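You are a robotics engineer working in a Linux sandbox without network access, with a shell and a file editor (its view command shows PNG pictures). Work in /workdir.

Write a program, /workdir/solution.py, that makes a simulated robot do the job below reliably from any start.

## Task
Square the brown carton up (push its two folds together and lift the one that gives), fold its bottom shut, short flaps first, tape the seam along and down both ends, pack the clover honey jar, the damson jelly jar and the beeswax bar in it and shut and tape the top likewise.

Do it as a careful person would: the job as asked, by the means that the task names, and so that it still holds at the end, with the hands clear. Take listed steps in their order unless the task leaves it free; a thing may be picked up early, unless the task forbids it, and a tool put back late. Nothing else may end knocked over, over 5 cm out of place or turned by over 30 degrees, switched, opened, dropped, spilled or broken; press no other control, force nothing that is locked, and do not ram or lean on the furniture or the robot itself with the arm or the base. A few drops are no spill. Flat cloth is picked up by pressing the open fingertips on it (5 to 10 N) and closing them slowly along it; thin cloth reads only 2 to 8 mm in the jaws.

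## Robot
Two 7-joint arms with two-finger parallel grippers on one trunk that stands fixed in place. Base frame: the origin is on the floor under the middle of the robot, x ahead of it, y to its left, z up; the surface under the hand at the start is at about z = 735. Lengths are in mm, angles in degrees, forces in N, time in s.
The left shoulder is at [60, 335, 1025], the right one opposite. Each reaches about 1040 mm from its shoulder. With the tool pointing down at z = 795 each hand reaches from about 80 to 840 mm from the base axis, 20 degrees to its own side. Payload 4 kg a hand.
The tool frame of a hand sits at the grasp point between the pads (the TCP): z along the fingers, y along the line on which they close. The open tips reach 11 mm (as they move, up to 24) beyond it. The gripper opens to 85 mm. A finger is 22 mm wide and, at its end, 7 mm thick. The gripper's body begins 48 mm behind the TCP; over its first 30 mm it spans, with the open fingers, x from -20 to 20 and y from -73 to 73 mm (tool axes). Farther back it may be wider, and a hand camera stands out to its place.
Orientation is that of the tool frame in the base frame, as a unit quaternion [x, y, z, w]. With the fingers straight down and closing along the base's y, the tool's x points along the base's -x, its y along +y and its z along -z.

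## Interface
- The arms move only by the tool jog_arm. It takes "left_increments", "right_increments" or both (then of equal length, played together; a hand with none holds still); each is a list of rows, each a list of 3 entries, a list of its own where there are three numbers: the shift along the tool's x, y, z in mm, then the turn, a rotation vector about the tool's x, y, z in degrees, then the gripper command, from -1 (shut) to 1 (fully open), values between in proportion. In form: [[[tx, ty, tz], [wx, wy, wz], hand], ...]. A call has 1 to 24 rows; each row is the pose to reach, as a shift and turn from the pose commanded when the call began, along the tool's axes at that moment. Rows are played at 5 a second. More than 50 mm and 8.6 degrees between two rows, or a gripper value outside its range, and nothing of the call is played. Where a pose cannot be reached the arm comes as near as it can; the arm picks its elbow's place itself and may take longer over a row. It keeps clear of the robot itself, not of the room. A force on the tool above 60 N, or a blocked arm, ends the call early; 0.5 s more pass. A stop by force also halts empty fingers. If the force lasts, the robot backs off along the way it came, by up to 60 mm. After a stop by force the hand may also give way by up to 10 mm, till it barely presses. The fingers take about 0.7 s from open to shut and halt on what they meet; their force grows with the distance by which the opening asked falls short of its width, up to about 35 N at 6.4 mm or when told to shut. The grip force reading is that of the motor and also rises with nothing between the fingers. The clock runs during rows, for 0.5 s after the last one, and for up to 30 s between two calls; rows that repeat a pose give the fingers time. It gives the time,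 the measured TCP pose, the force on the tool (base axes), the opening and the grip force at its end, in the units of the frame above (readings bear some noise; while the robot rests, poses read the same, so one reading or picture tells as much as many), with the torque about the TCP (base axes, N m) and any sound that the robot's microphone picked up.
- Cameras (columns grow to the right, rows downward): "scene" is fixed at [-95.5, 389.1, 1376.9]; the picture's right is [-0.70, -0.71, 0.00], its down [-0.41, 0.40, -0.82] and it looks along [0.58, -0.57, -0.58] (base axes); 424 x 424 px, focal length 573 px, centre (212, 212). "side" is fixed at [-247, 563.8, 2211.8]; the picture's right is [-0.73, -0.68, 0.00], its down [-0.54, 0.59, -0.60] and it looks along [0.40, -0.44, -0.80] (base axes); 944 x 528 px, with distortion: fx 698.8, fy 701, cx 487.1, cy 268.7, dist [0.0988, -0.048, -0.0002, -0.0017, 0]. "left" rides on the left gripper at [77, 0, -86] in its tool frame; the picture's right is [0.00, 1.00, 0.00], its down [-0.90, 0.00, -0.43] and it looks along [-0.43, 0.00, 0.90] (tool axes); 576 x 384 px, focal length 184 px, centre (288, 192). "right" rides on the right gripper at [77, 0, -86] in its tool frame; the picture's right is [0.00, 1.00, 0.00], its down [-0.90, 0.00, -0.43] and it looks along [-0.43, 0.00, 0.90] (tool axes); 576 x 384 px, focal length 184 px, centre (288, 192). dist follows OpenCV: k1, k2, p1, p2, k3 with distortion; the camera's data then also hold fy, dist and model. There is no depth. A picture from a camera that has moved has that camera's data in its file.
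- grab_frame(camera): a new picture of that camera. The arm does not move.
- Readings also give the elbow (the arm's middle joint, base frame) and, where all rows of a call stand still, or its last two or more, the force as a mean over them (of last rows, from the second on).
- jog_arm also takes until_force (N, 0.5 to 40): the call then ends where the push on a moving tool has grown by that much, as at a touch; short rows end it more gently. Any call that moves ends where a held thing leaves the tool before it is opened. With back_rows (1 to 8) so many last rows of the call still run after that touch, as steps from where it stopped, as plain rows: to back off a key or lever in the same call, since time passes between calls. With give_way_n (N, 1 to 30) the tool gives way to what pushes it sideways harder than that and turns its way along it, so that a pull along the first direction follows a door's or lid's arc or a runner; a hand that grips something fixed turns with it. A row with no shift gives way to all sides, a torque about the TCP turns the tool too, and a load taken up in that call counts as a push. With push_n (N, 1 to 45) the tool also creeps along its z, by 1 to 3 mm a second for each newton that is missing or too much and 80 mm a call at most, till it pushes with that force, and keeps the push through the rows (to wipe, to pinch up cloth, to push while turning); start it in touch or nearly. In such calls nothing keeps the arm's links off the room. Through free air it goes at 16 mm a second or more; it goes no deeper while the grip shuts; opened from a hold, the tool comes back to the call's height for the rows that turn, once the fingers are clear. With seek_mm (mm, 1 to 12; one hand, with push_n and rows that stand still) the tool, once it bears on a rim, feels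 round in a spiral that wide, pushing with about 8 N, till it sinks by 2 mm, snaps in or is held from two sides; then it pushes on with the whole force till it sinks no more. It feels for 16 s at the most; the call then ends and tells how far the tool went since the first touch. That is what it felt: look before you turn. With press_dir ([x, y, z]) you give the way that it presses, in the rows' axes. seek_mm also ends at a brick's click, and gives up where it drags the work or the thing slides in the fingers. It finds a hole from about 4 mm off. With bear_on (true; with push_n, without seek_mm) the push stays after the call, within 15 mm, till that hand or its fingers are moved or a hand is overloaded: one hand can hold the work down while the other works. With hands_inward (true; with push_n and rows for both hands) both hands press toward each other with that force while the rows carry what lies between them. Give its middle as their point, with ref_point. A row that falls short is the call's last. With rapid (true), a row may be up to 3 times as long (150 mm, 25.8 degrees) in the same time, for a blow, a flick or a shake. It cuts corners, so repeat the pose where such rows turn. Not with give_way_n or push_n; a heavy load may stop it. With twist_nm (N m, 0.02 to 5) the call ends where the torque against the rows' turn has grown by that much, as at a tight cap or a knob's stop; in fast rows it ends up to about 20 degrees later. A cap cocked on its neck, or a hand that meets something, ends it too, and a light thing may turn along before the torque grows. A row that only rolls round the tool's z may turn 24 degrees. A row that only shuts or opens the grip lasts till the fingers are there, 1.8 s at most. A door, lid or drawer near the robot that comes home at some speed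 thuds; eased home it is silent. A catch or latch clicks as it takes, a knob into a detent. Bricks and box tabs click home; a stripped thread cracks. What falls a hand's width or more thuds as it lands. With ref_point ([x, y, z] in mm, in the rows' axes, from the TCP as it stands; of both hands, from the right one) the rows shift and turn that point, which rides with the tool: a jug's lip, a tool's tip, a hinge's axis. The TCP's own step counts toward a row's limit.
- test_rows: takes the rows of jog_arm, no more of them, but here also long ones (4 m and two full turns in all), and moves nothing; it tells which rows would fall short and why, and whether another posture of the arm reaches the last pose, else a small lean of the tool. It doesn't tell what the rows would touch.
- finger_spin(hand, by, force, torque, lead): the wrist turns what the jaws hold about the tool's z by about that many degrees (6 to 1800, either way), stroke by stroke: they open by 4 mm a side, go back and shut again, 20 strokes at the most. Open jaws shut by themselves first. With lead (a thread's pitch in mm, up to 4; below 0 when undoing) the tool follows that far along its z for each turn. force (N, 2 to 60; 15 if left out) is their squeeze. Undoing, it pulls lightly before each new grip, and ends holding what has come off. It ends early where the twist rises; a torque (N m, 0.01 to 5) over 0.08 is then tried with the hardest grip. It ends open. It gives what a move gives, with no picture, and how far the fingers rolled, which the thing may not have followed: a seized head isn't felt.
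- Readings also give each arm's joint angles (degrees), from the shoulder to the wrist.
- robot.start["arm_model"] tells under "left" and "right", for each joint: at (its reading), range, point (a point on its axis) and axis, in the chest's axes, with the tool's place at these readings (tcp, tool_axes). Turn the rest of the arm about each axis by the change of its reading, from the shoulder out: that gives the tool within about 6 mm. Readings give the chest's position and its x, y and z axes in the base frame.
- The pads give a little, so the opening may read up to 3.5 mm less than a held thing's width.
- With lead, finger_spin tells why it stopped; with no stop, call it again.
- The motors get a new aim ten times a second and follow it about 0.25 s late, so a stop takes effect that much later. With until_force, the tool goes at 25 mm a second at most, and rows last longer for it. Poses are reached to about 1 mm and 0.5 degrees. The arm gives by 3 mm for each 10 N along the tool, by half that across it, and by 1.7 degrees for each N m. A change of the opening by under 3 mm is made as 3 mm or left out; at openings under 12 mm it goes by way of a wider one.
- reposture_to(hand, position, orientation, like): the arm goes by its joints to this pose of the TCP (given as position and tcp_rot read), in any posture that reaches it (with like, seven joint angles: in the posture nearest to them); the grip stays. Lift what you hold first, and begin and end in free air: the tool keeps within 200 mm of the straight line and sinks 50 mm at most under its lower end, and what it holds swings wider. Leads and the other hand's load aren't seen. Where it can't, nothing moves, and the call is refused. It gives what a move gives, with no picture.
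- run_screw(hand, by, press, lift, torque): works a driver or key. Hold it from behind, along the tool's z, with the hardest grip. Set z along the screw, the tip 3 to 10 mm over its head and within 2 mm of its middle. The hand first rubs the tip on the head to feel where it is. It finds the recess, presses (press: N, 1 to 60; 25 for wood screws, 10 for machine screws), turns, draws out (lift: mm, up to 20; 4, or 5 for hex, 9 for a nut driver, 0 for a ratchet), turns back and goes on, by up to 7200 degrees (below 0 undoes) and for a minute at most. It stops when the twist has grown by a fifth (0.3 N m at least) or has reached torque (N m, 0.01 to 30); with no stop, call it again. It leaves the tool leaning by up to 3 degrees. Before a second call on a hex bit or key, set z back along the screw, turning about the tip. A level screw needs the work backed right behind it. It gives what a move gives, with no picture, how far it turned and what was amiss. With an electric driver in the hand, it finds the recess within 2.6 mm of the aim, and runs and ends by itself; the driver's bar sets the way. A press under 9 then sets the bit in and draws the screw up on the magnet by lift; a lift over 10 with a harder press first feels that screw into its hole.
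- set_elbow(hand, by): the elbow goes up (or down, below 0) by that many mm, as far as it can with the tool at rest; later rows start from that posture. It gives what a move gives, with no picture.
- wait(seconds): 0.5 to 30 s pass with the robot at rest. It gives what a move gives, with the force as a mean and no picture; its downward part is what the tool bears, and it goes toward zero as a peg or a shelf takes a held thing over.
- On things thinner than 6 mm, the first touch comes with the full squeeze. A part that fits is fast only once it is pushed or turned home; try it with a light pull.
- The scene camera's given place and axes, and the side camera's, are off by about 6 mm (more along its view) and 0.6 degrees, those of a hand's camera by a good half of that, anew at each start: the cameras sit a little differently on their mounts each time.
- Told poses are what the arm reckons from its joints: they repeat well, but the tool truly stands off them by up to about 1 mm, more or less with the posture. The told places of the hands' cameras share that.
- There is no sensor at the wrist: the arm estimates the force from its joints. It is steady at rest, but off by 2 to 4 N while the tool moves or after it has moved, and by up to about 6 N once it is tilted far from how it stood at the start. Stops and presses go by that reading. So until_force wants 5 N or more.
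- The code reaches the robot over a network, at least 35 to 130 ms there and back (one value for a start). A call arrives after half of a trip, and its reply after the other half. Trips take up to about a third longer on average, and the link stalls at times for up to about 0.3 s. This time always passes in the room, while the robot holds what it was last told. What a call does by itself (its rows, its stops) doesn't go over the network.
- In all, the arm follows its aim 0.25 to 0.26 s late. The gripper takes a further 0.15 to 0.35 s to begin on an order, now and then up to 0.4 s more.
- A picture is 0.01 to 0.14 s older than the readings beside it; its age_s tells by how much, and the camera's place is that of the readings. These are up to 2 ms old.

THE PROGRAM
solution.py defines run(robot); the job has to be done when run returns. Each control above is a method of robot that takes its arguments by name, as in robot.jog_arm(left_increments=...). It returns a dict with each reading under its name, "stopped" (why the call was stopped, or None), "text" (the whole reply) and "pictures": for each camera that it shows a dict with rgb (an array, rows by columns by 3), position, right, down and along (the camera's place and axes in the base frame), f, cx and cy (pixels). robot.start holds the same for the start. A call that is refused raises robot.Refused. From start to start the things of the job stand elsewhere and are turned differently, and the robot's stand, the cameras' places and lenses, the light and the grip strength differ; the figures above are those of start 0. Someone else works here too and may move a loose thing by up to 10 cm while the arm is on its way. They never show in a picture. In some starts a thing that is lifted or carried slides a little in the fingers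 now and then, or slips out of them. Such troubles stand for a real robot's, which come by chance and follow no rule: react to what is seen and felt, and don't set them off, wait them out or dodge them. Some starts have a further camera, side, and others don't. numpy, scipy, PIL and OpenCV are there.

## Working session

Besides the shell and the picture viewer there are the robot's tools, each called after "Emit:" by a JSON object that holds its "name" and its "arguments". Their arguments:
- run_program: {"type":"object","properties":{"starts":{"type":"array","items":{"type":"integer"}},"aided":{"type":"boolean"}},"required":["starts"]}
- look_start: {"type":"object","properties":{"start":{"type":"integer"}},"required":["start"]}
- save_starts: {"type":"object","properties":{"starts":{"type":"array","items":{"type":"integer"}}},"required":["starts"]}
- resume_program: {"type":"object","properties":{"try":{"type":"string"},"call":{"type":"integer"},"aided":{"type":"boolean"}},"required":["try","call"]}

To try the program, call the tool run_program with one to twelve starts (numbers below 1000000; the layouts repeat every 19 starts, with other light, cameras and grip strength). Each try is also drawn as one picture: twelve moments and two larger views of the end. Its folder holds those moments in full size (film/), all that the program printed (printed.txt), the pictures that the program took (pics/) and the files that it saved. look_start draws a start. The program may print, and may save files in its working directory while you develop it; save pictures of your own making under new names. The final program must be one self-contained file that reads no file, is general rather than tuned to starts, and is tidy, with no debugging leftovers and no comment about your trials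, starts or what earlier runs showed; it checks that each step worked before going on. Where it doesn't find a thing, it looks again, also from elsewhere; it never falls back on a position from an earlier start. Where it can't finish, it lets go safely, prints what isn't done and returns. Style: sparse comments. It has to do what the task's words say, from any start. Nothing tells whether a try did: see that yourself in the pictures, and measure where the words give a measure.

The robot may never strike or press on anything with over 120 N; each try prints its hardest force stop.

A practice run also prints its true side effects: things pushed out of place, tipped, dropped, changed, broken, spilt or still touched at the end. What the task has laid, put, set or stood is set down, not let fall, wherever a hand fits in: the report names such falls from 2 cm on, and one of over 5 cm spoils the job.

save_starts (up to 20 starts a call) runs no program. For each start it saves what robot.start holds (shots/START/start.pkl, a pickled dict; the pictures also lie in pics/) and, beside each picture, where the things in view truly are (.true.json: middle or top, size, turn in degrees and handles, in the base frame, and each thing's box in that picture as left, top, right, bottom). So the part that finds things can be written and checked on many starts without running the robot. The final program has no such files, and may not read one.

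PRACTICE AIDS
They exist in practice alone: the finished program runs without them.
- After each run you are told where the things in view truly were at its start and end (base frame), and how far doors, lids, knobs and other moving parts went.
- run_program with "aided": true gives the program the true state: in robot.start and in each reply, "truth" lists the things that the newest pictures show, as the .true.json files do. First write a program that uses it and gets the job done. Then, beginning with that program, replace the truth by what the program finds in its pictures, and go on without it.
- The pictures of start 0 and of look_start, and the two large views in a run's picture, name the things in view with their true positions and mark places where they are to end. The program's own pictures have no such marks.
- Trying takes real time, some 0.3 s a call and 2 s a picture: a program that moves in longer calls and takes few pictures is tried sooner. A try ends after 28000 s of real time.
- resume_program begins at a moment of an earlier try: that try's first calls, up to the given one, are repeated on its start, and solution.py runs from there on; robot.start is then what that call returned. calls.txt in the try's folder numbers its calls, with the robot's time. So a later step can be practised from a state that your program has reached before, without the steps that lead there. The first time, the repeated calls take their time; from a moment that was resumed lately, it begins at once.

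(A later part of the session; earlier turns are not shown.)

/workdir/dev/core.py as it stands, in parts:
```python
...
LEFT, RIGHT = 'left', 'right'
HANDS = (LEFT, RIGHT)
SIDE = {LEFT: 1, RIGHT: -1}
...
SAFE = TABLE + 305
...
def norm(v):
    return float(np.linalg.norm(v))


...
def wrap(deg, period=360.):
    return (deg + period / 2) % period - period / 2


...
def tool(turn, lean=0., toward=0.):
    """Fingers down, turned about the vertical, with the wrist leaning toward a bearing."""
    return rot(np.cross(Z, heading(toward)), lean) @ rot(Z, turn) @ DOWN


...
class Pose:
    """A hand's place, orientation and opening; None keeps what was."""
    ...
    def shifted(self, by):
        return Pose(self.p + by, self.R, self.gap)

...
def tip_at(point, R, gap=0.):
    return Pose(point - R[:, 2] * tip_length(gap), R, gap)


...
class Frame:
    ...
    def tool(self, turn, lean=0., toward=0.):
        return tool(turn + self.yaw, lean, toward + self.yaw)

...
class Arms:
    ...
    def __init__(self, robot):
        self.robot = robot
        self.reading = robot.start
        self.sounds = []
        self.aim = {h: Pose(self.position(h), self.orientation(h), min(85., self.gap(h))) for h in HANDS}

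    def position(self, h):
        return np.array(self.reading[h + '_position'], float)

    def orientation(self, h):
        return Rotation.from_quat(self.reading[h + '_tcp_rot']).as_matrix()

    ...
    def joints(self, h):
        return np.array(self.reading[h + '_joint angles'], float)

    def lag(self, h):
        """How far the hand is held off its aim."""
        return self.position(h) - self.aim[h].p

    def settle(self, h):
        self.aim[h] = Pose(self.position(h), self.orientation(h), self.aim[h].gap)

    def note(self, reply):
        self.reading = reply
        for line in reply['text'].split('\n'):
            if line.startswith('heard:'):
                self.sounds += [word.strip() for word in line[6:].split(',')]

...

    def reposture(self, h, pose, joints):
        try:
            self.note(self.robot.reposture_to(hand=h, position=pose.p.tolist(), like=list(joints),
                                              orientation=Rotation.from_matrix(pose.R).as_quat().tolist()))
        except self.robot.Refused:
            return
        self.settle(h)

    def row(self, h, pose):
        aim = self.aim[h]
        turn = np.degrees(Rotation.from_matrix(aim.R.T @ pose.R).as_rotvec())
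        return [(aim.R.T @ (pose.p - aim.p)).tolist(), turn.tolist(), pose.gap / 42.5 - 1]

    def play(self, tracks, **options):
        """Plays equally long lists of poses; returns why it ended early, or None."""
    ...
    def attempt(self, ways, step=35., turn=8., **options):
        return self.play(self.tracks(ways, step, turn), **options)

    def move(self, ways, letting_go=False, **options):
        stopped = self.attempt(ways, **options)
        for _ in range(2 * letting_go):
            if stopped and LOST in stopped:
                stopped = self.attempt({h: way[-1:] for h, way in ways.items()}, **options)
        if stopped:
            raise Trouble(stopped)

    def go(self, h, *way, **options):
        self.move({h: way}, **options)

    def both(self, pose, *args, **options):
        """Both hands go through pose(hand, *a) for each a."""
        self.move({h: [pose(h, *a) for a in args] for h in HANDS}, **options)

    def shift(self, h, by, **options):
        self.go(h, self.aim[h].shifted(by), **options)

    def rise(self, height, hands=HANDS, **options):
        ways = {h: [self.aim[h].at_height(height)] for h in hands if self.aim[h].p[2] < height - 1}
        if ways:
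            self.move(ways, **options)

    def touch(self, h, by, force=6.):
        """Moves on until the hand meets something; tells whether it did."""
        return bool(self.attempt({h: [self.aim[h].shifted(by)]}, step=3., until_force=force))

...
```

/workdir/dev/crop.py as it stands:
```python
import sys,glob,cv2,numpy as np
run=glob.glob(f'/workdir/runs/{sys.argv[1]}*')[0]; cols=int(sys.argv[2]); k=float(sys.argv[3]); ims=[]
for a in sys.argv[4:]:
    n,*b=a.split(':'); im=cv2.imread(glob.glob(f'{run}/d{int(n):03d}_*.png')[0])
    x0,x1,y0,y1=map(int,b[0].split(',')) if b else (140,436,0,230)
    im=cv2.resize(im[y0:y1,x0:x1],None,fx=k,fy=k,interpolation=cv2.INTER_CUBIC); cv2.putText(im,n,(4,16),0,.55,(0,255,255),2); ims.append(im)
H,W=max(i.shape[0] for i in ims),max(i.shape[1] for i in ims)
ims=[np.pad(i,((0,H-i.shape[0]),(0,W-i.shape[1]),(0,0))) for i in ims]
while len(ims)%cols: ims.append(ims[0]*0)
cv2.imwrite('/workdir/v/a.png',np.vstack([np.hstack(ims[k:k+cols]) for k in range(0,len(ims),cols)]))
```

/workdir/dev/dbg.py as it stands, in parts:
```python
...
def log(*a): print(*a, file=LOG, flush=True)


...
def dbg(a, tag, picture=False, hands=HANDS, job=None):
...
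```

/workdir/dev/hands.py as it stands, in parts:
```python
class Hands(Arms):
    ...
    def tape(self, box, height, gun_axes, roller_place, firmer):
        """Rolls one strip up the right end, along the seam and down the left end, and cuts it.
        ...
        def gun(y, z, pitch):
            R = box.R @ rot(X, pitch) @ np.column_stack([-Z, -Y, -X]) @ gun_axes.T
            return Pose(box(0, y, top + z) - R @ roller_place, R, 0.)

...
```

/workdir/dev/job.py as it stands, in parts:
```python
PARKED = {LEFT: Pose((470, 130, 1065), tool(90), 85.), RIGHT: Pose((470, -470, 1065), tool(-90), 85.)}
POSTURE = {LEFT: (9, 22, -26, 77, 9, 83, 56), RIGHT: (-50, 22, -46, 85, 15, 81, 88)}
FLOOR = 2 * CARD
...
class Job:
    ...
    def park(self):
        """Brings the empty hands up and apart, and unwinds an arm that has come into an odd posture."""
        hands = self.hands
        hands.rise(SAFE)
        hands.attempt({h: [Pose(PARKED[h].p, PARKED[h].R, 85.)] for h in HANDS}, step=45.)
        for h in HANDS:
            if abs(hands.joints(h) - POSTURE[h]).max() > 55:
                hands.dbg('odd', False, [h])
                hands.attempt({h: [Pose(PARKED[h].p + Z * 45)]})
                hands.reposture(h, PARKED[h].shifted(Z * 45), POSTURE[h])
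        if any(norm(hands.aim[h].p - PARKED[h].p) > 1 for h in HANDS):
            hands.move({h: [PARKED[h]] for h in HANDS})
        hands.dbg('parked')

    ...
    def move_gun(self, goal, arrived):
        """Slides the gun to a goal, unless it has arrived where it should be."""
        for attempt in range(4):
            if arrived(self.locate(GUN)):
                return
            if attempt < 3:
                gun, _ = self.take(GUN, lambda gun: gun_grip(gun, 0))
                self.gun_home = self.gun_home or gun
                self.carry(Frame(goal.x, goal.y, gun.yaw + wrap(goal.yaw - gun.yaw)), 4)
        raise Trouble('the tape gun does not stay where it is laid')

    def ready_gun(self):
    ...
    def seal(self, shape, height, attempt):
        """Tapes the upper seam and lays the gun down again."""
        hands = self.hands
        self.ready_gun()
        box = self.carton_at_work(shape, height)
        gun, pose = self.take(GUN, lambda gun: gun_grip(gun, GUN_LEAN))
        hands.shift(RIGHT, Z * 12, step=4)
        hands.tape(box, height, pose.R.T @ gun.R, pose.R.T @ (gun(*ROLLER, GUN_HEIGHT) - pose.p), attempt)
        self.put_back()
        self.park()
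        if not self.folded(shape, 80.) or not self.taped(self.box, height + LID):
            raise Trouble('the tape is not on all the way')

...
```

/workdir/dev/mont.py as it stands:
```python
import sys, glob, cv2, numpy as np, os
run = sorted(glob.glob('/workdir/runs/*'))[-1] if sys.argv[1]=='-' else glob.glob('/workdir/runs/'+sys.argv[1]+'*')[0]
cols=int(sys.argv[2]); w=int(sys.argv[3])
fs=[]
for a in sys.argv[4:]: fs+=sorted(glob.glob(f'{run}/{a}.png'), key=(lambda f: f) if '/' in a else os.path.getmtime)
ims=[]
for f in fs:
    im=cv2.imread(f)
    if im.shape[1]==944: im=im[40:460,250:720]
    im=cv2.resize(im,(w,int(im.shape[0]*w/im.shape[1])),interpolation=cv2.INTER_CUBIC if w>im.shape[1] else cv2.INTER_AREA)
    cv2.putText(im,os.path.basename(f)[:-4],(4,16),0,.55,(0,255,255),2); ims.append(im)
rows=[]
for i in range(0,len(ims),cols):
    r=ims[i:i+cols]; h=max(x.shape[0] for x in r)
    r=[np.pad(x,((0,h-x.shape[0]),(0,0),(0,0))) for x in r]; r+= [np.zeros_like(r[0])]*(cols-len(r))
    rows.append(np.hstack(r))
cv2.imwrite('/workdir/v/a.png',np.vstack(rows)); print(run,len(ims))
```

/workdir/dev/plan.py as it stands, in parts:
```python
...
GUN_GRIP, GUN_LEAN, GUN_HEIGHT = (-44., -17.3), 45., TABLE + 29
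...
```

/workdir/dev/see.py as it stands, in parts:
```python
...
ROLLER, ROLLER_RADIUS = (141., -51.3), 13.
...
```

```bash
cd /workdir; cat > dev/tl.sh <<'EOF'
#!/bin/bash
# tape log of newest (or given) run
r=$(ls -d /workdir/runs/${1:-}* | tail -1)
grep -A1 -E "^\[(missing|upA|half|mid|endtop|wallB|cut|back|TAPE|odd)" $r/log.txt | grep -v "^--" | sed -E 's/np.float64//g; s/ t=[0-9.]+ n=[0-9]+//; s/^ +r \[[^]]*\] lag \[[^]]*\]//; s/  +/ /g' | paste - - | cut -c1-190
EOF
chmod +x dev/tl.sh; dev/tl.sh
```

```text
[missing 0.2 free [-0.7 0. ] aim [-119.5 -56. ] roller [ -1.2 -126. -58. ]]	 F [ 0.7 -5.3 -1.9] T [-0.7 -0.4 -0.1] 22.1 -75 88 -116 96 59 69 169
[upA roller [ -2.1 -124.9 -14.5]] rip rip	 F [ 0.4 -3.5 -4.5] T [-0.9 -0.4 -0.3] 22.1 -74 84 -119 93 56 72 168
[missing -2.7 free [-0.7 0. ] aim [-100. 8.] roller [ 0.2 -97.5 14.8]] rip	 F [-1.7 -1.4 9.4] T [ 0.4 0.1 -0. ] 22.1 -75 63 -124 110 64 65 153
[missing 0.2 free [-0.7 0. ] aim [-100. 11.] roller [ 0.2 -97.3 14.8]]	 F [-1.7 -0.4 5.1] T [ 0.4 -0. -0. ] 22.1 -75 63 -124 110 64 65 153
[half roller [ -0.1 -24.8 14.5]] rip rip rip	 F [-1.4 -0.2 5.6] T [ 0.1 -0.3 -0.1] 22.1 -72 44 -128 121 69 60 133
[mid roller [-0.1 38. 14.2]] rip rip	 F [-1.7 -2.7 5.5] T [ 0. -0.3 0.1] 22.1 -66 28 -130 123 68 58 120
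[endtop roller [ -0.7 103.4 13.9]] rip rip	 F [-2.2 -2.8 4.9] T [-0.1 -0.3 0.2] 22.1 -59 10 -129 119 62 57 115
[missing -0.6 free [0.3 0.3] aim [119.5 -7. ] roller [ 0.2 126.4 -9.4]] rip	 F [-5.2 3.6 -1.7] T [0.8 0.5 0.3] 22.1 -71 -27 -148 109 57 64 115
[wallB roller [ -0.3 125.7 -57.4]] rip	 F [-5.6 4.4 -0.2] T [0.8 0.7 0.2] 22.1 -80 -31 -160 112 62 64 104
[cut-40 roller [ -0.4 125.7 -57.1]] snap	 F [-4.6 3.7 -3.1] T [0.6 0.4 0. ] 22.1 -73 -21 -146 118 61 53 105
[back roller [ -0.9 -190.4 79.8]]	 F [-1. 0.9 -2.9] T [-0.2 0. -0.1] 22.7 -74 62 -122 85 54 75 174
[TAPE [(1.0), (1.0), (1.0)]]	
```

```bash
cd /workdir; grep -A1 -E "^\[(gripped|missing|upA|half|mid|endtop|wallB|cut|back|set)" runs/049_start6/log.txt | grep "^   r" | cut -c1-100; grep -h "ST" runs/049_start6/log.txt | cut -c1-250 | sed -n '2,6p'; sed -n '118,142p' runs/048_start6/calls.txt | cut -c1-200
```

```text
   r [ 499.6 -649.5  765. ] lag [-2.2 -1.   1. ] F [-1.3 -0.7  2.9] T [-0.1  0.3  0. ] 22.1 -89 66 -
   r [ 559.4 -431.7  995.1] lag [ 0.1 -3.9  0.7] F [ 0.7 -5.3 -1.9] T [-0.7 -0.4 -0.1] 22.1 -75 88 -
   r [ 558.9 -431.1 1038.3] lag [-0.4 -3.3 -0.1] F [ 0.4 -3.5 -4.5] T [-0.9 -0.4 -0.3] 22.1 -74 84 -
   r [ 515.7 -343.  1108.1] lag [-0.6 -0.6  5.9] F [-1.7 -1.4  9.4] T [ 0.4  0.1 -0. ] 22.1 -75 63 -
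   r [ 515.5 -342.7 1108.2] lag [-0.8 -0.3  3. ] F [-1.7 -0.4  5.1] T [ 0.4 -0.  -0. ] 22.1 -75 63 -
   r [ 465.1 -241.2 1115.8] lag [-0.1 -0.3  3.5] F [-1.4 -0.2  5.6] T [ 0.1 -0.3 -0.1] 22.1 -72 44 -
   r [ 427.5 -165.9 1115.9] lag [ 0.4 -0.7  3.1] F [-1.7 -2.7  5.5] T [ 0.  -0.3  0.1] 22.1 -66 28 -
   r [ 386.3  -84.5 1113. ] lag [ 0.2 -0.7  2.8] F [-2.2 -2.8  4.9] T [-0.1 -0.3  0.2] 22.1 -59 10 -
   r [ 336.4   15.6 1048.3] lag [-1.2  3.   0.9] F [-5.2  3.6 -1.7] T [0.8 0.5 0.3] 22.1 -71 -27 -14
   r [336.6  15.7 999.7] lag [-1.   3.1  1.3] F [-5.6  4.4 -0.2] T [0.8 0.7 0.2] 22.1 -80 -31 -160 1
   r [ 350.8  -13.4 1022.1] lag [-1.1  2.5  0.8] F [-4.6  3.7 -3.1] T [0.6 0.4 0. ] 22.1 -73 -21 -14
   r [ 562.5 -434.4 1169.8] lag [ 0.1 -0.5 -0.2] F [-1.   0.9 -2.9] T [-0.2  0.  -0.1] 22.7 -74 62 -
   r [ 499.4 -649.5  766.3] lag [-2.4 -1.   3.3] F [-1.1 -0.3  4.4] T [-0.1 -0.8  0.1] 22.7 -93 71 -
   ST1 bbf=53 btf=1 fbf=53 lbf=91 ltf=-0 lw=88 rbf=89 rtf=0 | box [ 447.5 -205.   861. ] 26.8 | brown [377, -237, 861] -63 90 | clover [414, 227, 768] 62 0 | damson [560, 214, 768] 101 0 | beeswax [678, 147, 747] -32 0 | red [540, -620, 764] 15 0
   ST2 bbf=53 btf=1 fbf=53 ftf=1 lbf=91 ltf=-0 lw=88 rbf=89 | box [ 447.5 -205.   861. ] 26.8 | brown [377, -237, 861] -63 90 | clover [414, 227, 768] 62 0 | damson [560, 214, 768] 101 0 | beeswax [678, 147, 747] -32 0
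   ST3 bbf=53 btf=1 fbf=53 lbf=91 ltf=-0 lw=88 rbf=89 rtf=0 | box [ 447.5 -205.   861. ] 26.8 | brown [377, -237, 861] -63 90 | clover [414, 227, 768] 62 0 | damson [560, 214, 768] 101 0 | beeswax [678, 147, 747] -32 0 | red [540, -620, 764] 15 0
   ST4 bbf=53 fbf=53 lbf=91 ltf=-0 lw=88 rbf=89 rtf=0 | box [ 447.5 -205.   861. ] 26.8 | brown [377, -237, 861] -63 90 | clover [414, 227, 768] 62 0 | damson [560, 214, 768] 101 0 | beeswax [678, 147, 747] -32 0 | red [540, -620, 764] 15 0
   ST5 bbf=90 btf=1 fbf=90 ftf=0 lbf=91 ltf=-0 lw=87 rbf=90 | box [ 450. -206.  861.] 28.2 | brown [381, -239, 861] -62 90 | clover [414, 227, 768] 62 0 | damson [560, 214, 768] 101 0 | beeswax [678, 147, 747] -32 0
118 268.3 s grab_frame
119 271.4 s jog_arm
120 272.5 s wait
121 272.6 s grab_frame
122 274.8 s jog_arm
123 280.1 s jog_arm
124 282.5 s jog_arm
125 283.6 s jog_arm
126 287.0 s jog_arm
127 289.8 s jog_arm
128 291.9 s jog_arm
129 293.1 s jog_arm
130 297.2 s jog_arm
131 301.2 s jog_arm
132 303.5 s jog_arm
133 305.7 s jog_arm
134 308.6 s jog_arm
135 312.0 s jog_arm
136 314.1 s jog_arm
137 318.1 s jog_arm
138 320.4 s jog_arm
139 323.4 s jog_arm
140 325.5 s jog_arm
141 328.9 s jog_arm
142 332.2 s jog_arm
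```

```bash
cd /workdir; grep -A2 -E "^\[(parked|gripped|set|odd)" runs/048_start6/log.txt | grep -vE "^--|ST[0-9]|STEP|find" | sed -E 's/ \[[^]]*\] lag/ /; s/ F \[[^]]*\] T \[[^]]*\]//; s/ t=[0-9.]+//; s/  +/ /g' | tr '\n' ' ' | sed 's/\[\([pgso]\)/\n[\1/g' | cut -c1-150
```

```text
[parked] n=2  l [ 0. 0.1 -0.5] 85.1 4 24 -34 77 13 83 52  r [-0.5 -0.3 0.2] 85.1 -24 17 -7 82 2 80 107 
[parked] n=18  l [0.2 0.3 0. ] 85.1 4 24 -33 77 13 83 53  r [0.1 0. 0.1] 85.1 -26 18 -10 82 3 80 106 
[gripped] n=30  r [-0.3 0.4 0.2] 22.1 -20 46 5 95 -6 40 42 
[set] n=33  r [-0.2 -0.3 1.7] 22.1 -35 50 3 86 -4 44 54 
[parked] n=51  l [-0.6 -0.1 0.1] 85.1 12 22 -21 78 7 82 58  r [0. 0.2 0.7] 84.8 -53 25 -52 81 19 84 91 
[parked] n=78  l [0.4 0.4 0.3] 85.1 3 24 -36 77 14 83 52  r [ 1.1 -2.2 0.2] 85.1 -59 30 -66 80 27 86 85 
[parked] n=93  l [-0.4 -0.1 -0.5] 85.1 5 23 -33 78 13 82 53  r [ 1. -1.9 -0.4] 85.1 -57 28 -61 81 24 85 87 
[parked] n=106  l [-0.8 0.4 0.6] 85.1 -1 25 -43 77 17 84 49  r [ 0.3 -2.6 -0.3] 85.1 -60 32 -69 81 29 87 82 
[gripped] n=124  r [ 0.9 0.8 -0.1] 22.4 -88 66 -48 106 -10 10 92 
[straddle] n=129 
[set] n=155  r [ 0.5 -0.3 1.5] 22.4 -93 71 -55 106 29 11 56 
[parked] n=159  l [-0.5 -0.2 -0.2] 85.1 -8 30 -57 77 25 86 42  r [ 0.2 -2.6 -0.4] 85.1 -62 36 -77 80 34 90 78 
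[parked] n=167  l [-0.2 -0.1 -0.2] 85.1 -8 30 -57 77 24 86 43  r [ 0.9 -2.3 0.4] 85.1 -61 35 -74 80 33 90 79 
[parked] n=172  l [-0.1 0. -0.2] 85.1 -8 30 -57 77 25 86 43  r [ 0.9 -2. -0.1] 85.1 -61 34 -75 81 33 89 80 
[odd] n=184  l [-0.4 0.4 0.2] 85.1 -14 41 -82 77 41 94 29 
[parked] n=187  l [-0.5 0.3 -0.2] 85.1 12 22 -22 78 8 82 57  r [ 0.8 -2.4 0.3] 85.1 -62 35 -75 81 33 89 79 
[parked] n=200  l [0. 0.6 0.7] 85.1 12 21 -20 78 8 82 58  r [ 0.7 -2.7 -0.3] 85.1 -62 35 -76 81 33 89 79 
[parked] n=207  l [-0.1 0.3 0.4] 85.1 13 21 -20 78 8 82 57  r [ 1. -1.9 0.5] 85.1 -61 34 -74 81 32 89 80 
[gripped] n=216  l [1.2 0.2 0.2] 53.1 20 41 -11 108 28 50 23 
[set] n=225  l [0.8 0.7 1.4] 53.1 51 69 -14 40 15 92 6 
[parked] n=230  l [-0.1 -0.4 0.2] 84.8 9 22 -25 78 9 82 56  r [ 0.9 -2.1 0.4] 85.1 -61 35 -76 81 33 90 79 
[parked] n=234  l [ 0. -0.4 0.3] 84.8 9 22 -25 78 9 82 56  r [ 0.9 -1.5 0.1] 85.1 -61 35 -75 80 33 90 79 
[gripped] n=243  l [ 1.5 -0.4 0.5] 53.8 -31 54 -33 104 -32 27 114 
[set] n=252  l [1.1 0.3 1.9] 53.8 43 55 -14 87 -17 1 35 
[parked] n=257  l [ 0.1 -0.9 -0.5] 85.1 27 20 1 78 -0 81 64  r [ 1. -2. -0.1] 85.1 -61 35 -75 80 33 90 79 
[parked] n=261  l [-0.2 -0.5 -0.3] 85.1 27 20 1 78 -0 81 64  r [ 1.5 -2.2 0.6] 85.1 -61 35 -75 80 32 89 80 
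[gripped] n=270  l [ 1.6 -0.1 0.6] 41.9 19 53 9 80 -21 34 34 
[set] n=280  l [0.7 0.9 1.7] 41.9 53 54 0 76 -6 35 17 
[parked] n=285  l [-0.4 0.9 -0.4] 85.1 26 20 1 78 -0 81 65  r [ 1. -2.4 0.1] 85.1 -61 35 -74 80 33 90 79 
[parked] n=301  l [0.9 0.4 0.1] 85.1 3 24 -35 77 14 83 52  r [ 0.7 -1.5 0.1] 85.1 -62 37 -79 80 36 91 76 
[gripped] n=319  r [ 0.4 0.4 -0.3] 22.4 -91 70 -54 106 24 11 61 
[straddle] n=324 
[set] n=349  r [ 0.9 -0.2 1.5] 22.7 -93 72 -55 106 25 11 62 
[parked] n=353  l [-0.8 0.1 0.8] 84.8 -5 28 -52 77 22 85 45  r [ 1. -1.7 0.2] 85.1 -61 35 -75 80 33 89 80 
[parked] n=361  l [-0.3 0.1 -0.6] 84.8 -5 28 -52 77 22 85 45  r [ 1.3 -2.4 0. ] 85.1 -61 34 -74 80 32 89 79 
[parked] n=366  l [-0.6 -0.5 -0.1] 84.8 -5 28 -52 77 22 85 45  r [ 1.1 -2.4 0.7] 85.1 -61 34 -73 81 32 88 80 
[gripped] n=378  r [ 0.5 0. -0.9] 22.1 -57 58 -40 83 41 55 22 
[set] n=381  r [0.6 0.4 0.3] 22.1 -45 53 -38 93 41 48 4 
[parked] n=388  l [-0.7 -0.4 -0.1] 84.8 -5 28 -52 77 22 85 45  r [ 1. -2.2 -0.1] 85.1 -61 34 -74 81 32 89 80 
```

```bash
cd /workdir/dev; cat > e19.py <<'EOF'

def run(robot):
    j = Job(robot); a = j.hands
    def show(tag):
        print(tag, a.reading['clock'], *[f"{h[0]} {a.lag(h)} {np.degrees(Rotation.from_matrix(a.orientation(h) @ a.aim[h].R.T).as_rotvec()).round(2).tolist()} {a.joints(h).round().tolist()}" for h in HANDS])
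    def tour():
        for p in ((600, 450, 950), (400, 100, 1000), (300, 450, 1100), (470, 300, 1065)):
            a.both(lambda h: Pose((p[0], SIDE[h] * (p[1] + 50), p[2]), tool(SIDE[h] * 90)), ()); show('  t')
    def sync():
        for h in HANDS:
            r = robot.reposture_to(hand=h, position=PARKED[h].p.tolist(), like=list(POSTURE[h]), orientation=Rotation.from_matrix(PARKED[h].R).as_quat().tolist())
            a.note(r); a.aim[h] = PARKED[h]; show('rep')
        print([l for l in r['text'].split('\n') if not l.startswith(('left_', 'right_', 'chest'))])
    a.both(lambda h: PARKED[h], ()); show('start'); sync(); tour()
    a.go(RIGHT, tip_at(np.array([420, -350, 760.]), tool(0, 10, -90))); a.touch(RIGHT, -Z * 40, 5); show('touch')
    a.rise(SAFE); tour(); a.both(lambda h: PARKED[h], ()); show('park'); sync(); tour(); sync(); sync()
EOF
./mk.sh core.py see.py plan.py hands.py job.py dbg.py e19.py
```

```text
(no output)
```

Emit:
{"name": "run_program", "arguments": {"starts": [1], "aided": true}}

```text
start 1: the program crashed; ended at 3 s after 1 calls; force stops 0; side effects: none; picture: runs/050_start1/film.png
truly, at the start (base frame, mm): brown carton middle [350.0, 59.0, 737.0], turned -59.0 degrees; clover honey jar middle [514.0, 164.0, 768.0], turned -23.0 degrees; brown carton inside top [311.0, 36.0, 813.0], turned -59.0 degrees; damson jelly jar middle [458.0, 269.0, 768.0], turned 63.0 degrees; beeswax bar middle [298.0, 303.0, 747.0], turned 15.0 degrees; brown carton back wall middle [427.0, -70.0, 746.0], turned to 178.0 degrees (shut 90.0, open 0.0); brown carton back top flap middle [503.0, -24.0, 746.0], turned to 0.0 degrees (shut 90.0, open 0.0); brown carton back bottom flap middle [351.0, -116.0, 746.0], turned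 to 0.0 degrees (shut 90.0, open 0.0); brown carton right bottom flap middle [372.0, -144.0, 739.0], turned to -0.0 degrees (shut 90.0, open 0.0); brown carton front top flap middle [426.0, 104.0, 737.0], turned to 0.0 degrees (shut 90.0, open 0.0); carton leaflet middle [736.0, -140.0, 868.0], turned -97.0 degrees; brown carton left wall middle [331.0, 89.0, 743.0], turned to 2.0 degrees (shut 90.0, open 0.0); brown carton left top flap middle [404.0, 133.0, 743.0], turned to 0.0 degrees (shut 90.0, open 0.0); brown carton front bottom flap middle [273.0, 13.0, 737.0], turned to 0.0 degrees (shut 90.0, open 0.0); brown carton left bottom flap middle [259.0, 45.0, 743.0], turned to 0.0 degrees (shut 90.0, open 0.0)
truly, at the end (base frame, mm): brown carton middle [350.0, 59.0, 737.0], turned -59.0 degrees; clover honey jar middle [514.0, 164.0, 768.0], turned -23.0 degrees; brown carton inside top [311.0, 36.0, 813.0], turned -59.0 degrees; damson jelly jar middle [458.0, 269.0, 768.0], turned 63.0 degrees; beeswax bar middle [298.0, 303.0, 747.0], turned 15.0 degrees; red tape gun middle [406.0, -431.0, 764.0], turned 19.0 degrees; brown carton left top flap middle [404.0, 133.0, 743.0], turned to 0.0 degrees (shut 90.0, open 0.0); brown carton front top flap middle [426.0, 104.0, 737.0], turned to 0.0 degrees (shut 90.0, open 0.0); brown carton right bottom flap middle [372.0, -144.0, 739.0], turned to -0.0 degrees (shut 90.0, open 0.0); brown carton back bottom flap middle [351.0, -116.0, 746.0], turned to 0.0 degrees (shut 90.0, open 0.0); brown carton back wall middle [427.0, -70.0, 746.0], turned to 178.0 degrees (shut 90.0, open 0.0); brown carton left wall middle [331.0, 89.0, 743.0], turned to 2.0 degrees (shut 90.0, open 0.0); carton leaflet middle [736.0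, -140.0, 868.0], turned -97.0 degrees; brown carton back top flap middle [503.0, -24.0, 746.0], turned to 0.0 degrees (shut 90.0, open 0.0); brown carton left bottom flap middle [259.0, 45.0, 743.0], turned to 0.0 degrees (shut 90.0, open 0.0); brown carton front bottom flap middle [273.0, 13.0, 737.0], turned to 0.0 degrees (shut 90.0, open 0.0)
truly, parts that move: brown carton back wall turns from 90 (shut) to 0 (open) degrees: 178 at the start, 178 to 178 on the way, 178 at the end; brown carton back top flap turns from 90 (shut) to 0 (open) degrees: 0 at the start, 0 to 0 on the way, 0 at the end; brown carton back bottom flap turns from 90 (shut) to 0 (open) degrees: 0 at the start, 0 to 0 on the way, 0 at the end; brown carton right bottom flap turns from 90 (shut) to 0 (open) degrees: -0 at the start, -0 to -0 on the way, -0 at the end; brown carton front top flap turns from 90 (shut) to 0 (open) degrees: 0 at the start, 0 to 0 on the way, 0 at the end; brown carton left wall turns from 90 (shut) to 0 (open) degrees: 2 at the start, 2 to 2 on the way, 2 at the end; brown carton left top flap turns from 90 (shut) to 0 (open) degrees: 0 at the start, 0 to 0 on the way, 0 at the end; brown carton front bottom flap turns from 90 (shut) to 0 (open) degrees: 0 at the start, 0 to 0 on the way, 0 at the end
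Traceback (most recent call last):
  File "solution.py", line 1500, in run
    a.both(lambda h: PARKED[h], ()); show('start'); sync(); tour()
    ~~~~~~^^^^^^^^^^^^^^^^^^^^^^^^^
  File "solution.py", line 262, in both
    self.move({h: [pose(h, *a) for a in args] for h in HANDS}, **options)
    ~~~~~~~~~^^^^^^^^^^^^^^^^^^^^^^^^^^^^^^^^^^^^^^^^^^^^^^^^^^^^^^^^^^^^
  File "solution.py", line 255, in move
    raise Trouble(stopped)
<run_path>.Trouble: the left hand is out of reach
```

```bash
cd /workdir/dev; sed -i "s/    a.both(lambda h: PARKED\[h\], ()); show('start'); sync(); tour()/    show('start'); sync(); tour()/" e19.py; ./mk.sh core.py see.py plan.py hands.py job.py dbg.py e19.py
```

```text
(no output)
```

Emit:
{"name": "run_program", "arguments": {"starts": [1], "aided": true}}

```text
start 1: the program ran to its end; ended at 79 s after 24 calls; force stops 0; side effects: none; picture: runs/051_start1/film.png
truly, at the start (base frame, mm): brown carton middle [350.0, 59.0, 737.0], turned -59.0 degrees; clover honey jar middle [514.0, 164.0, 768.0], turned -23.0 degrees; brown carton inside top [311.0, 36.0, 813.0], turned -59.0 degrees; damson jelly jar middle [458.0, 269.0, 768.0], turned 63.0 degrees; beeswax bar middle [298.0, 303.0, 747.0], turned 15.0 degrees; brown carton back wall middle [427.0, -70.0, 746.0], turned to 178.0 degrees (shut 90.0, open 0.0); brown carton back top flap middle [503.0, -24.0, 746.0], turned to 0.0 degrees (shut 90.0, open 0.0); brown carton back bottom flap middle [351.0, -116.0, 746.0], turned to 0.0 degrees (shut 90.0, open 0.0); brown carton right bottom flap middle [372.0, -144.0, 739.0], turned to -0.0 degrees (shut 90.0, open 0.0); brown carton front top flap middle [426.0, 104.0, 737.0], turned to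 0.0 degrees (shut 90.0, open 0.0); carton leaflet middle [736.0, -140.0, 868.0], turned -97.0 degrees; brown carton left wall middle [331.0, 89.0, 743.0], turned to 2.0 degrees (shut 90.0, open 0.0); brown carton left top flap middle [404.0, 133.0, 743.0], turned to 0.0 degrees (shut 90.0, open 0.0); brown carton front bottom flap middle [273.0, 13.0, 737.0], turned to 0.0 degrees (shut 90.0, open 0.0); brown carton left bottom flap middle [259.0, 45.0, 743.0], turned to 0.0 degrees (shut 90.0, open 0.0)
truly, at the end (base frame, mm): brown carton middle [350.0, 59.0, 737.0], turned -59.0 degrees; clover honey jar middle [514.0, 164.0, 768.0], turned -23.0 degrees; brown carton inside top [311.0, 36.0, 813.0], turned -59.0 degrees; damson jelly jar middle [458.0, 269.0, 768.0], turned 63.0 degrees; beeswax bar middle [298.0, 303.0, 747.0], turned 15.0 degrees; red tape gun middle [421.0, -484.0, 764.0], turned 24.0 degrees; brown carton left top flap middle [404.0, 133.0, 743.0], turned to 0.0 degrees (shut 90.0, open 0.0); brown carton front top flap middle [426.0, 104.0, 737.0], turned to 0.0 degrees (shut 90.0, open 0.0); brown carton left wall middle [331.0, 89.0, 743.0], turned to 2.0 degrees (shut 90.0, open 0.0); brown carton back top flap middle [503.0, -24.0, 746.0], turned to 0.0 degrees (shut 90.0, open 0.0); brown carton back wall middle [427.0, -70.0, 746.0], turned to 178.0 degrees (shut 90.0, open 0.0); brown carton left bottom flap middle [259.0, 45.0, 743.0], turned to 0.0 degrees (shut 90.0, open 0.0); brown carton front bottom flap middle [273.0, 13.0, 737.0], turned to 0.0 degrees (shut 90.0, open 0.0); brown carton back bottom flap middle [351.0, -116.0, 746.0], turned to 0.0 degrees (shut 90.0, open 0.0); brown carton right bottom flap middle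 [372.0, -144.0, 739.0], turned to -0.0 degrees (shut 90.0, open 0.0); carton leaflet middle [736.0, -140.0, 868.0], turned -97.0 degrees
truly, parts that move: brown carton back wall turns from 90 (shut) to 0 (open) degrees: 178 at the start, 178 to 178 on the way, 178 at the end; brown carton back top flap turns from 90 (shut) to 0 (open) degrees: 0 at the start, 0 to 0 on the way, 0 at the end; brown carton back bottom flap turns from 90 (shut) to 0 (open) degrees: 0 at the start, 0 to 0 on the way, 0 at the end; brown carton right bottom flap turns from 90 (shut) to 0 (open) degrees: -0 at the start, -0 to -0 on the way, -0 at the end; brown carton front top flap turns from 90 (shut) to 0 (open) degrees: 0 at the start, 0 to 0 on the way, 0 at the end; brown carton left wall turns from 90 (shut) to 0 (open) degrees: 2 at the start, 2 to 2 on the way, 2 at the end; brown carton left top flap turns from 90 (shut) to 0 (open) degrees: 0 at the start, 0 to 0 on the way, 0 at the end; brown carton front bottom flap turns from 90 (shut) to 0 (open) degrees: 0 at the start, 0 to 0 on the way, 0 at the end
.0, 27.0, 76.0, 90.0]
  t 45.5 l [ 0.4 -0.9  0.1] [-0.08, -0.08, 0.08] [14.0, 14.0, -17.0, 100.0, 4.0, 67.0, 57.0] r [-1.4  0.1 -0.7] [-0.08, -0.4, 0.08] [-8.0, 19.0, -48.0, 100.0, 16.0, 68.0, 46.0]
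  t 48.5 l [ 0.5 -0.5  0.1] [-0.08, 0.08, 0.08] [-20.0, -3.0, 14.0, 99.0, 1.0, 84.0, 124.0] r [-1.  -0.3 -1.6] [0.0, -0.32, -0.0] [-53.0, -2.0, -16.0, 99.0, -1.0, 83.0, 127.0]
  t 51.4 l [-0.2 -0.3 -0.1] [-0.08, 0.08, 0.08] [-3.0, 14.0, 0.0, 87.0, -0.0, 79.0, 93.0] r [-1.6 -0.1 -0.4] [-0.16, -0.32, 0.08] [-30.0, 17.0, -37.0, 86.0, 10.0, 80.0, 83.0]
park 54.2 l [0.3 0.1 0. ] [-0.08, 0.08, 0.08] [20.0, 21.0, -8.0, 78.0, 3.0, 82.0, 62.0] r [-0.7  1.5 -0.6] [-0.08, -0.08, 0.16] [-42.0, 20.0, -33.0, 82.0, 11.0, 81.0, 99.0]
rep 56.7 l [ 0.2  0.  -0.3] [-0.08, 0.08, 0.08] [10.0, 22.0, -24.0, 77.0, 9.0, 82.0, 56.0] r [-1.2  1.  -0.5] [0.0, 0.0, 0.16] [-42.0, 20.0, -33.0, 82.0, 11.0, 81.0, 99.0]
rep 58.3 l [ 0.3  0.1 -0.4] [-0.08, 0.08, 0.08] [10.0, 22.0, -24.0, 77.0, 9.0, 82.0, 56.0] r [0.2 0.3 0.5] [-0.08, -0.24, 0.16] [-51.0, 23.0, -48.0, 82.0, 18.0, 82.0, 93.0]
['clock: 58.3']
  t 62.1 l [ 0.  -0.5 -0.3] [-0.08, 0.08, 0.08] [-26.0, 40.0, -16.0, 67.0, 11.0, 74.0, 100.0] r [ 0.1 -0.2  0. ] [-0.16, -0.0, 0.16] [-37.0, 45.0, -42.0, 67.0, 29.0, 78.0, 88.0]
  t 65.9 l [ 0.1  0.2 -0.2] [-0.08, 0.08, 0.08] [6.0, 15.0, -27.0, 100.0, 7.0, 67.0, 55.0] r [ 0.4 -0.3 -0.2] [-0.16, -0.0, 0.16] [-10.0, 20.0, -51.0, 99.0, 17.0, 69.0, 45.0]
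  t 69.5 l [-0.1  0.3 -0.2] [0.08, 0.08, 0.08] [-30.0, -2.0, 5.0, 99.0, 0.0, 84.0, 125.0] r [ 0.4  1.  -0.2] [-0.16, -0.0, 0.16] [-57.0, -2.0, -21.0, 98.0, -1.0, 83.0, 127.0]
  t 72.3 l [-0.6  0.5  0.5] [-0.08, 0.08, 0.08] [-12.0, 14.0, -11.0, 86.0, 3.0, 80.0, 90.0] r [-1.  -0.7  0.5] [-0.16, -0.0, 0.16] [-32.0, 18.0, -40.0, 86.0, 12.0, 80.0, 82.0]
rep 74.9 l [-0.5  0.   0.3] [0.08, 0.24, 0.16] [9.0, 22.0, -25.0, 77.0, 9.0, 83.0, 56.0] r [-1.  -0.8  0.6] [-0.16, -0.0, 0.16] [-32.0, 18.0, -40.0, 86.0, 12.0, 80.0, 82.0]
rep 77.3 l [-0.2  0.6  0.2] [0.0, 0.16, 0.16] [9.0, 22.0, -25.0, 77.0, 9.0, 83.0, 56.0] r [0.1 0.3 0.3] [-0.16, -0.0, 0.16] [-51.0, 24.0, -50.0, 81.0, 18.0, 83.0, 92.0]
['clock: 77.3']
rep 78.2 l [-0.2  0.6  0.2] [0.0, 0.16, 0.16] [9.0, 22.0, -25.0, 77.0, 9.0, 83.0, 56.0] r [0.1 0.3 0.3] [-0.16, -0.0, 0.16] [-51.0, 24.0, -50.0, 81.0, 18.0, 83.0, 92.0]
rep 79.0 l [-0.2  0.6  0.2] [0.0, 0.16, 0.16] [9.0, 22.0, -25.0, 77.0, 9.0, 83.0, 56.0] r [0.1 0.3 0.3] [-0.16, -0.0, 0.16] [-51.0, 24.0, -50.0, 81.0, 18.0, 83.0, 92.0]
['clock: 79.0']
```

```bash
cd /workdir; head -14 runs/051_start1/printed.txt | cut -c1-220; ls runs/051_start1/film; cd dev; python3 mont.py - 6 250 'film/*'
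```

```text
start 0.0 l [0. 0. 0.] [0.0, 0.0, 0.0] [45.0, 20.0, 69.0, 89.0, -19.0, 84.0, -155.0] r [0. 0. 0.] [0.0, 0.0, 0.0] [23.0, 23.0, -16.0, 73.0, 6.0, 85.0, 142.0]
rep 11.4 l [0.1 0.3 0.5] [0.16, -0.0, 0.16] [10.0, 22.0, -24.0, 77.0, 9.0, 82.0, 56.0] r [0. 0. 0.] [0.0, 0.0, 0.0] [23.0, 23.0, -16.0, 73.0, 6.0, 85.0, 142.0]
rep 15.5 l [0.1 0.2 0.3] [0.32, -0.0, 0.16] [10.0, 22.0, -24.0, 77.0, 9.0, 82.0, 56.0] r [-0.3 -0.1 -0.4] [-0.0, 0.16, -0.16] [-51.0, 24.0, -49.0, 81.0, 18.0, 83.0, 92.0]
['clock: 15.5']
  t 18.6 l [0.4 1.  0.4] [-0.16, 0.16, 0.0] [-27.0, 41.0, -18.0, 67.0, 12.0, 74.0, 100.0] r [ 0.8  0.1 -0.4] [0.08, 0.24, -0.0] [-37.0, 45.0, -41.0, 66.0, 28.0, 78.0, 89.0]
  t 21.8 l [-0.5 -0.5  0. ] [-0.08, 0.08, 0.0] [6.0, 15.0, -28.0, 99.0, 8.0, 67.0, 54.0] r [-0.5  0.6  0.5] [0.0, 0.0, -0.0] [-10.0, 20.0, -52.0, 99.0, 17.0, 69.0, 44.0]
  t 25.4 l [-0.3 -0.2  0. ] [0.08, 0.08, 0.08] [-31.0, -3.0, 4.0, 99.0, 0.0, 84.0, 125.0] r [ 0.4  0.5 -0.5] [-0.0, 0.16, -0.0] [-58.0, -2.0, -22.0, 98.0, -1.0, 84.0, 127.0]
  t 28.2 l [-0.5  1.1  0.4] [-0.08, 0.08, 0.08] [-11.0, 14.0, -10.0, 86.0, 2.0, 80.0, 91.0] r [-0.5 -0.4  0.3] [0.08, 0.08, -0.0] [-32.0, 18.0, -40.0, 86.0, 12.0, 80.0, 81.0]
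touch 35.1 l [0. 0. 0.] [0.0, 0.0, 0.0] [-11.0, 14.0, -10.0, 86.0, 2.0, 80.0, 91.0] r [0. 0. 0.] [0.0, 0.0, 0.0] [-43.0, 48.0, -45.0, 120.0, 45.0, 32.0, 148.0]
  t 42.3 l [ 1.  -1.6 -0.4] [-0.08, 0.08, 0.08] [-21.0, 40.0, -6.0, 67.0, 4.0, 73.0, 104.0] r [-0.9  0.3 -0.5] [-0.16, -0.32, 0.16] [-36.0, 44.0, -39.0, 68.0, 27.0, 76.0, 90.0]
  t 45.5 l [ 0.4 -0.9  0.1] [-0.08, -0.08, 0.08] [14.0, 14.0, -17.0, 100.0, 4.0, 67.0, 57.0] r [-1.4  0.1 -0.7] [-0.08, -0.4, 0.08] [-8.0, 19.0, -48.0, 100.0, 16.0, 68.0, 46.0]
  t 48.5 l [ 0.5 -0.5  0.1] [-0.08, 0.08, 0.08] [-20.0, -3.0, 14.0, 99.0, 1.0, 84.0, 124.0] r [-1.  -0.3 -1.6] [0.0, -0.32, -0.0] [-53.0, -2.0, -16.0, 99.0, -1.0, 83.0, 127.0]
  t 51.4 l [-0.2 -0.3 -0.1] [-0.08, 0.08, 0.08] [-3.0, 14.0, 0.0, 87.0, -0.0, 79.0, 93.0] r [-1.6 -0.1 -0.4] [-0.16, -0.32, 0.08] [-30.0, 17.0, -37.0, 86.0, 10.0, 80.0, 83.0]
park 54.2 l [0.3 0.1 0. ] [-0.08, 0.08, 0.08] [20.0, 21.0, -8.0, 78.0, 3.0, 82.0, 62.0] r [-0.7  1.5 -0.6] [-0.08, -0.08, 0.16] [-42.0, 20.0, -33.0, 82.0, 11.0, 81.0, 99.0]
00_0s.png
01_11s.png
02_19s.png
03_25s.png
04_32s.png
05_38s.png
06_51s.png
07_57s.png
08_62s.png
09_70s.png
10_75s.png
11_79s.png
/workdir/runs/051_start1 12
```

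View /workdir/v/a.png

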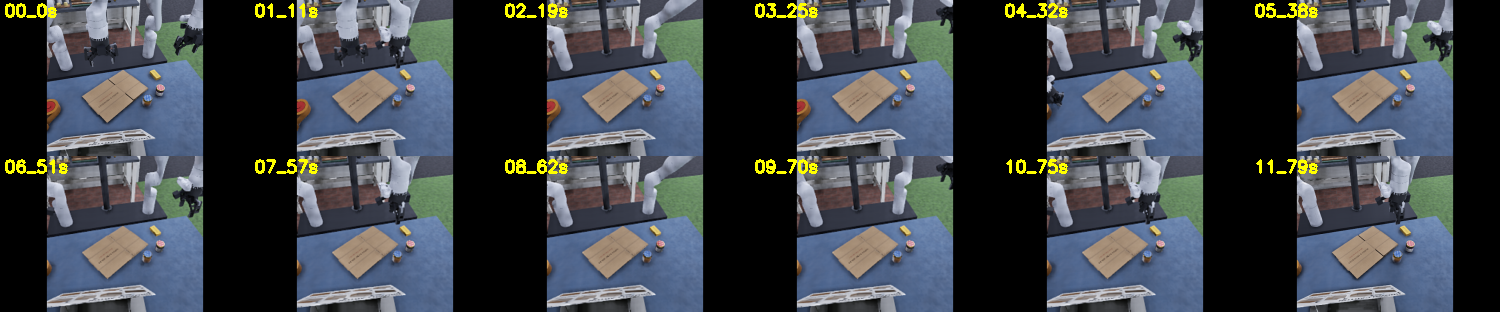

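```bash
cd /workdir/dev; python3 - <<'EOF'
s=open('core.py').read()
a=s.index("    def reposture(self"); b=s.index("    def row(self")
s=s[:a]+'''    def reposture(self, h, pose, joints):
        """Goes to a pose by the joints, after which the aim is known exactly again."""
        try:
            self.note(self.robot.reposture_to(hand=h, position=pose.p.tolist(), like=list(joints),
                                              orientation=Rotation.from_matrix(pose.R).as_quat().tolist()))
        except self.robot.Refused:
            return
        if self.reading['stopped']:
            self.settle(h)
        else:
            self.aim[h] = Pose(pose.p, pose.R, self.aim[h].gap)
            self.guessed.discard(h)

'''+s[b:]
s=s.replace('''    def settle(self, h):
        self.aim[h] = Pose(self.position(h), self.orientation(h), self.aim[h].gap)
''','''    def settle(self, h):
        """After a stop the aim is the pose that was reached, which the readings tell only roughly."""
        self.aim[h] = Pose(self.position(h), self.orientation(h), self.aim[h].gap)
        self.guessed.add(h)
''')
s=s.replace("        self.sounds = []\n","        self.sounds, self.guessed = [], set(HANDS)\n")
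open('core.py','w').write(s)
s=open('job.py').read()
a=s.index("        hands.attempt({h: [Pose(PARKED[h].p, PARKED[h].R, 85.)]"); b=s.index("        hands.dbg('parked')")
s=s[:a]+'''        hands.attempt({h: [PARKED[h]] for h in HANDS}, step=45.)
        for h in HANDS:
            off = abs(hands.joints(h) - POSTURE[h]).max()
            if off > 55:
                hands.dbg('odd', False, [h])
                hands.attempt({h: [Pose(PARKED[h].p + Z * 45)]})
            if off > 20 or h in hands.guessed:
                hands.reposture(h, PARKED[h].shifted(Z * 45 * (off > 55)), POSTURE[h])
        if any(norm(hands.aim[h].p - PARKED[h].p) > 1 for h in HANDS):
            hands.move({h: [PARKED[h]] for h in HANDS})
'''+s[b:]
s=s.replace("RIGHT: (-50, 22, -46, 85, 15, 81, 88)}","RIGHT: (-55, 26, -57, 81, 22, 84, 88)}")
s=s.replace('''wrap(goal.yaw - gun.yaw)), 4)
''','''wrap(goal.yaw - gun.yaw)), 4)
                self.park()
''')
s=s.replace('''        hands.shift(RIGHT, Z * 12, step=4)
        hands.tape(box, height, pose.R.T @ gun.R, pose.R.T @ (gun(*ROLLER, GUN_HEIGHT) - pose.p), attempt)
''','''        roller = (gun(*ROLLER, GUN_HEIGHT) - pose.p) @ pose.R - hands.lag(RIGHT) @ pose.R * (1, 0, 1)
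        hands.shift(RIGHT, Z * 12, step=4)
        hands.tape(box, height, pose.R.T @ gun.R, roller, attempt)
''')
open('job.py','w').write(s)
EOF
python3 crop.py 048 4 1.25 30:140,436,0,330 31:140,436,0,330 32:140,436,0,330 35:140,436,0,330 36:140,436,0,330 40:140,436,0,330 41:140,436,0,330 42:140,436,0,330; grep -E "ST(30|31|32|35|36|37|40|41|42) " ../runs/048_start6/log.txt | sed -E 's/^ *(ST[0-9]+)[^|]*/\1/' | cut -c1-220
```

```text
ST30| box [ 444.5 -205.5  787. ] 23.9 | brown [514, -173, 787] -66 90 | clover [416, 228, 780] 61 0 | damson [560, 214, 768] 101 0 | beeswax [678, 147, 747] -32 0 | red [540, -621, 764] 15 0
ST31| box [ 444.5 -205.5  787. ] 23.9 | brown [514, -173, 787] -66 90 | clover [430, -175, 970] 68 20 | damson [560, 214, 768] 101 0 | beeswax [678, 147, 747] -32 0
ST32| box [ 444.5 -205.5  787. ] 23.9 | brown [514, -173, 787] -66 90 | clover [415, -138, 775] 70 0 | damson [560, 214, 768] 101 0 | beeswax [678, 147, 747] -32 0
ST35| box [ 444.5 -205.5  787. ] 23.9 | brown [514, -173, 787] -66 90 | clover [415, -138, 775] 70 0 | damson [560, 215, 780] 101 0 | beeswax [678, 147, 747] -32 0 | red [540, -621, 764] 15 0
ST36| box [ 444.5 -205.5  787. ] 23.9 | brown [514, -173, 787] -66 90 | clover [415, -138, 775] 70 0 | damson [461, -243, 967] 111 0 | beeswax [678, 147, 747] -32 0
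ST37| box [ 444.5 -205.5  787. ] 23.9 | brown [514, -173, 787] -66 90 | clover [415, -138, 775] 70 0 | damson [476, -274, 775] 111 0 | beeswax [678, 147, 747] -32 0
ST40| box [ 444.5 -205.5  787. ] 23.9 | brown [514, -173, 787] -66 90 | clover [415, -138, 775] 70 0 | damson [476, -274, 775] 111 0 | beeswax [678, 149, 759] -32 0 | red [540, -621, 764] 15 0
ST41| box [ 444.5 -205.5  787. ] 23.9 | brown [514, -173, 787] -66 90 | clover [415, -138, 775] 70 0 | damson [476, -274, 775] 111 0 | beeswax [443, -204, 971] -65 0
ST42| box [ 444.5 -205.5  787. ] 23.9 | brown [514, -173, 787] -66 90 | clover [415, -138, 775] 70 0 | damson [476, -274, 775] 111 0 | beeswax [444, -204, 754] -65 0
```

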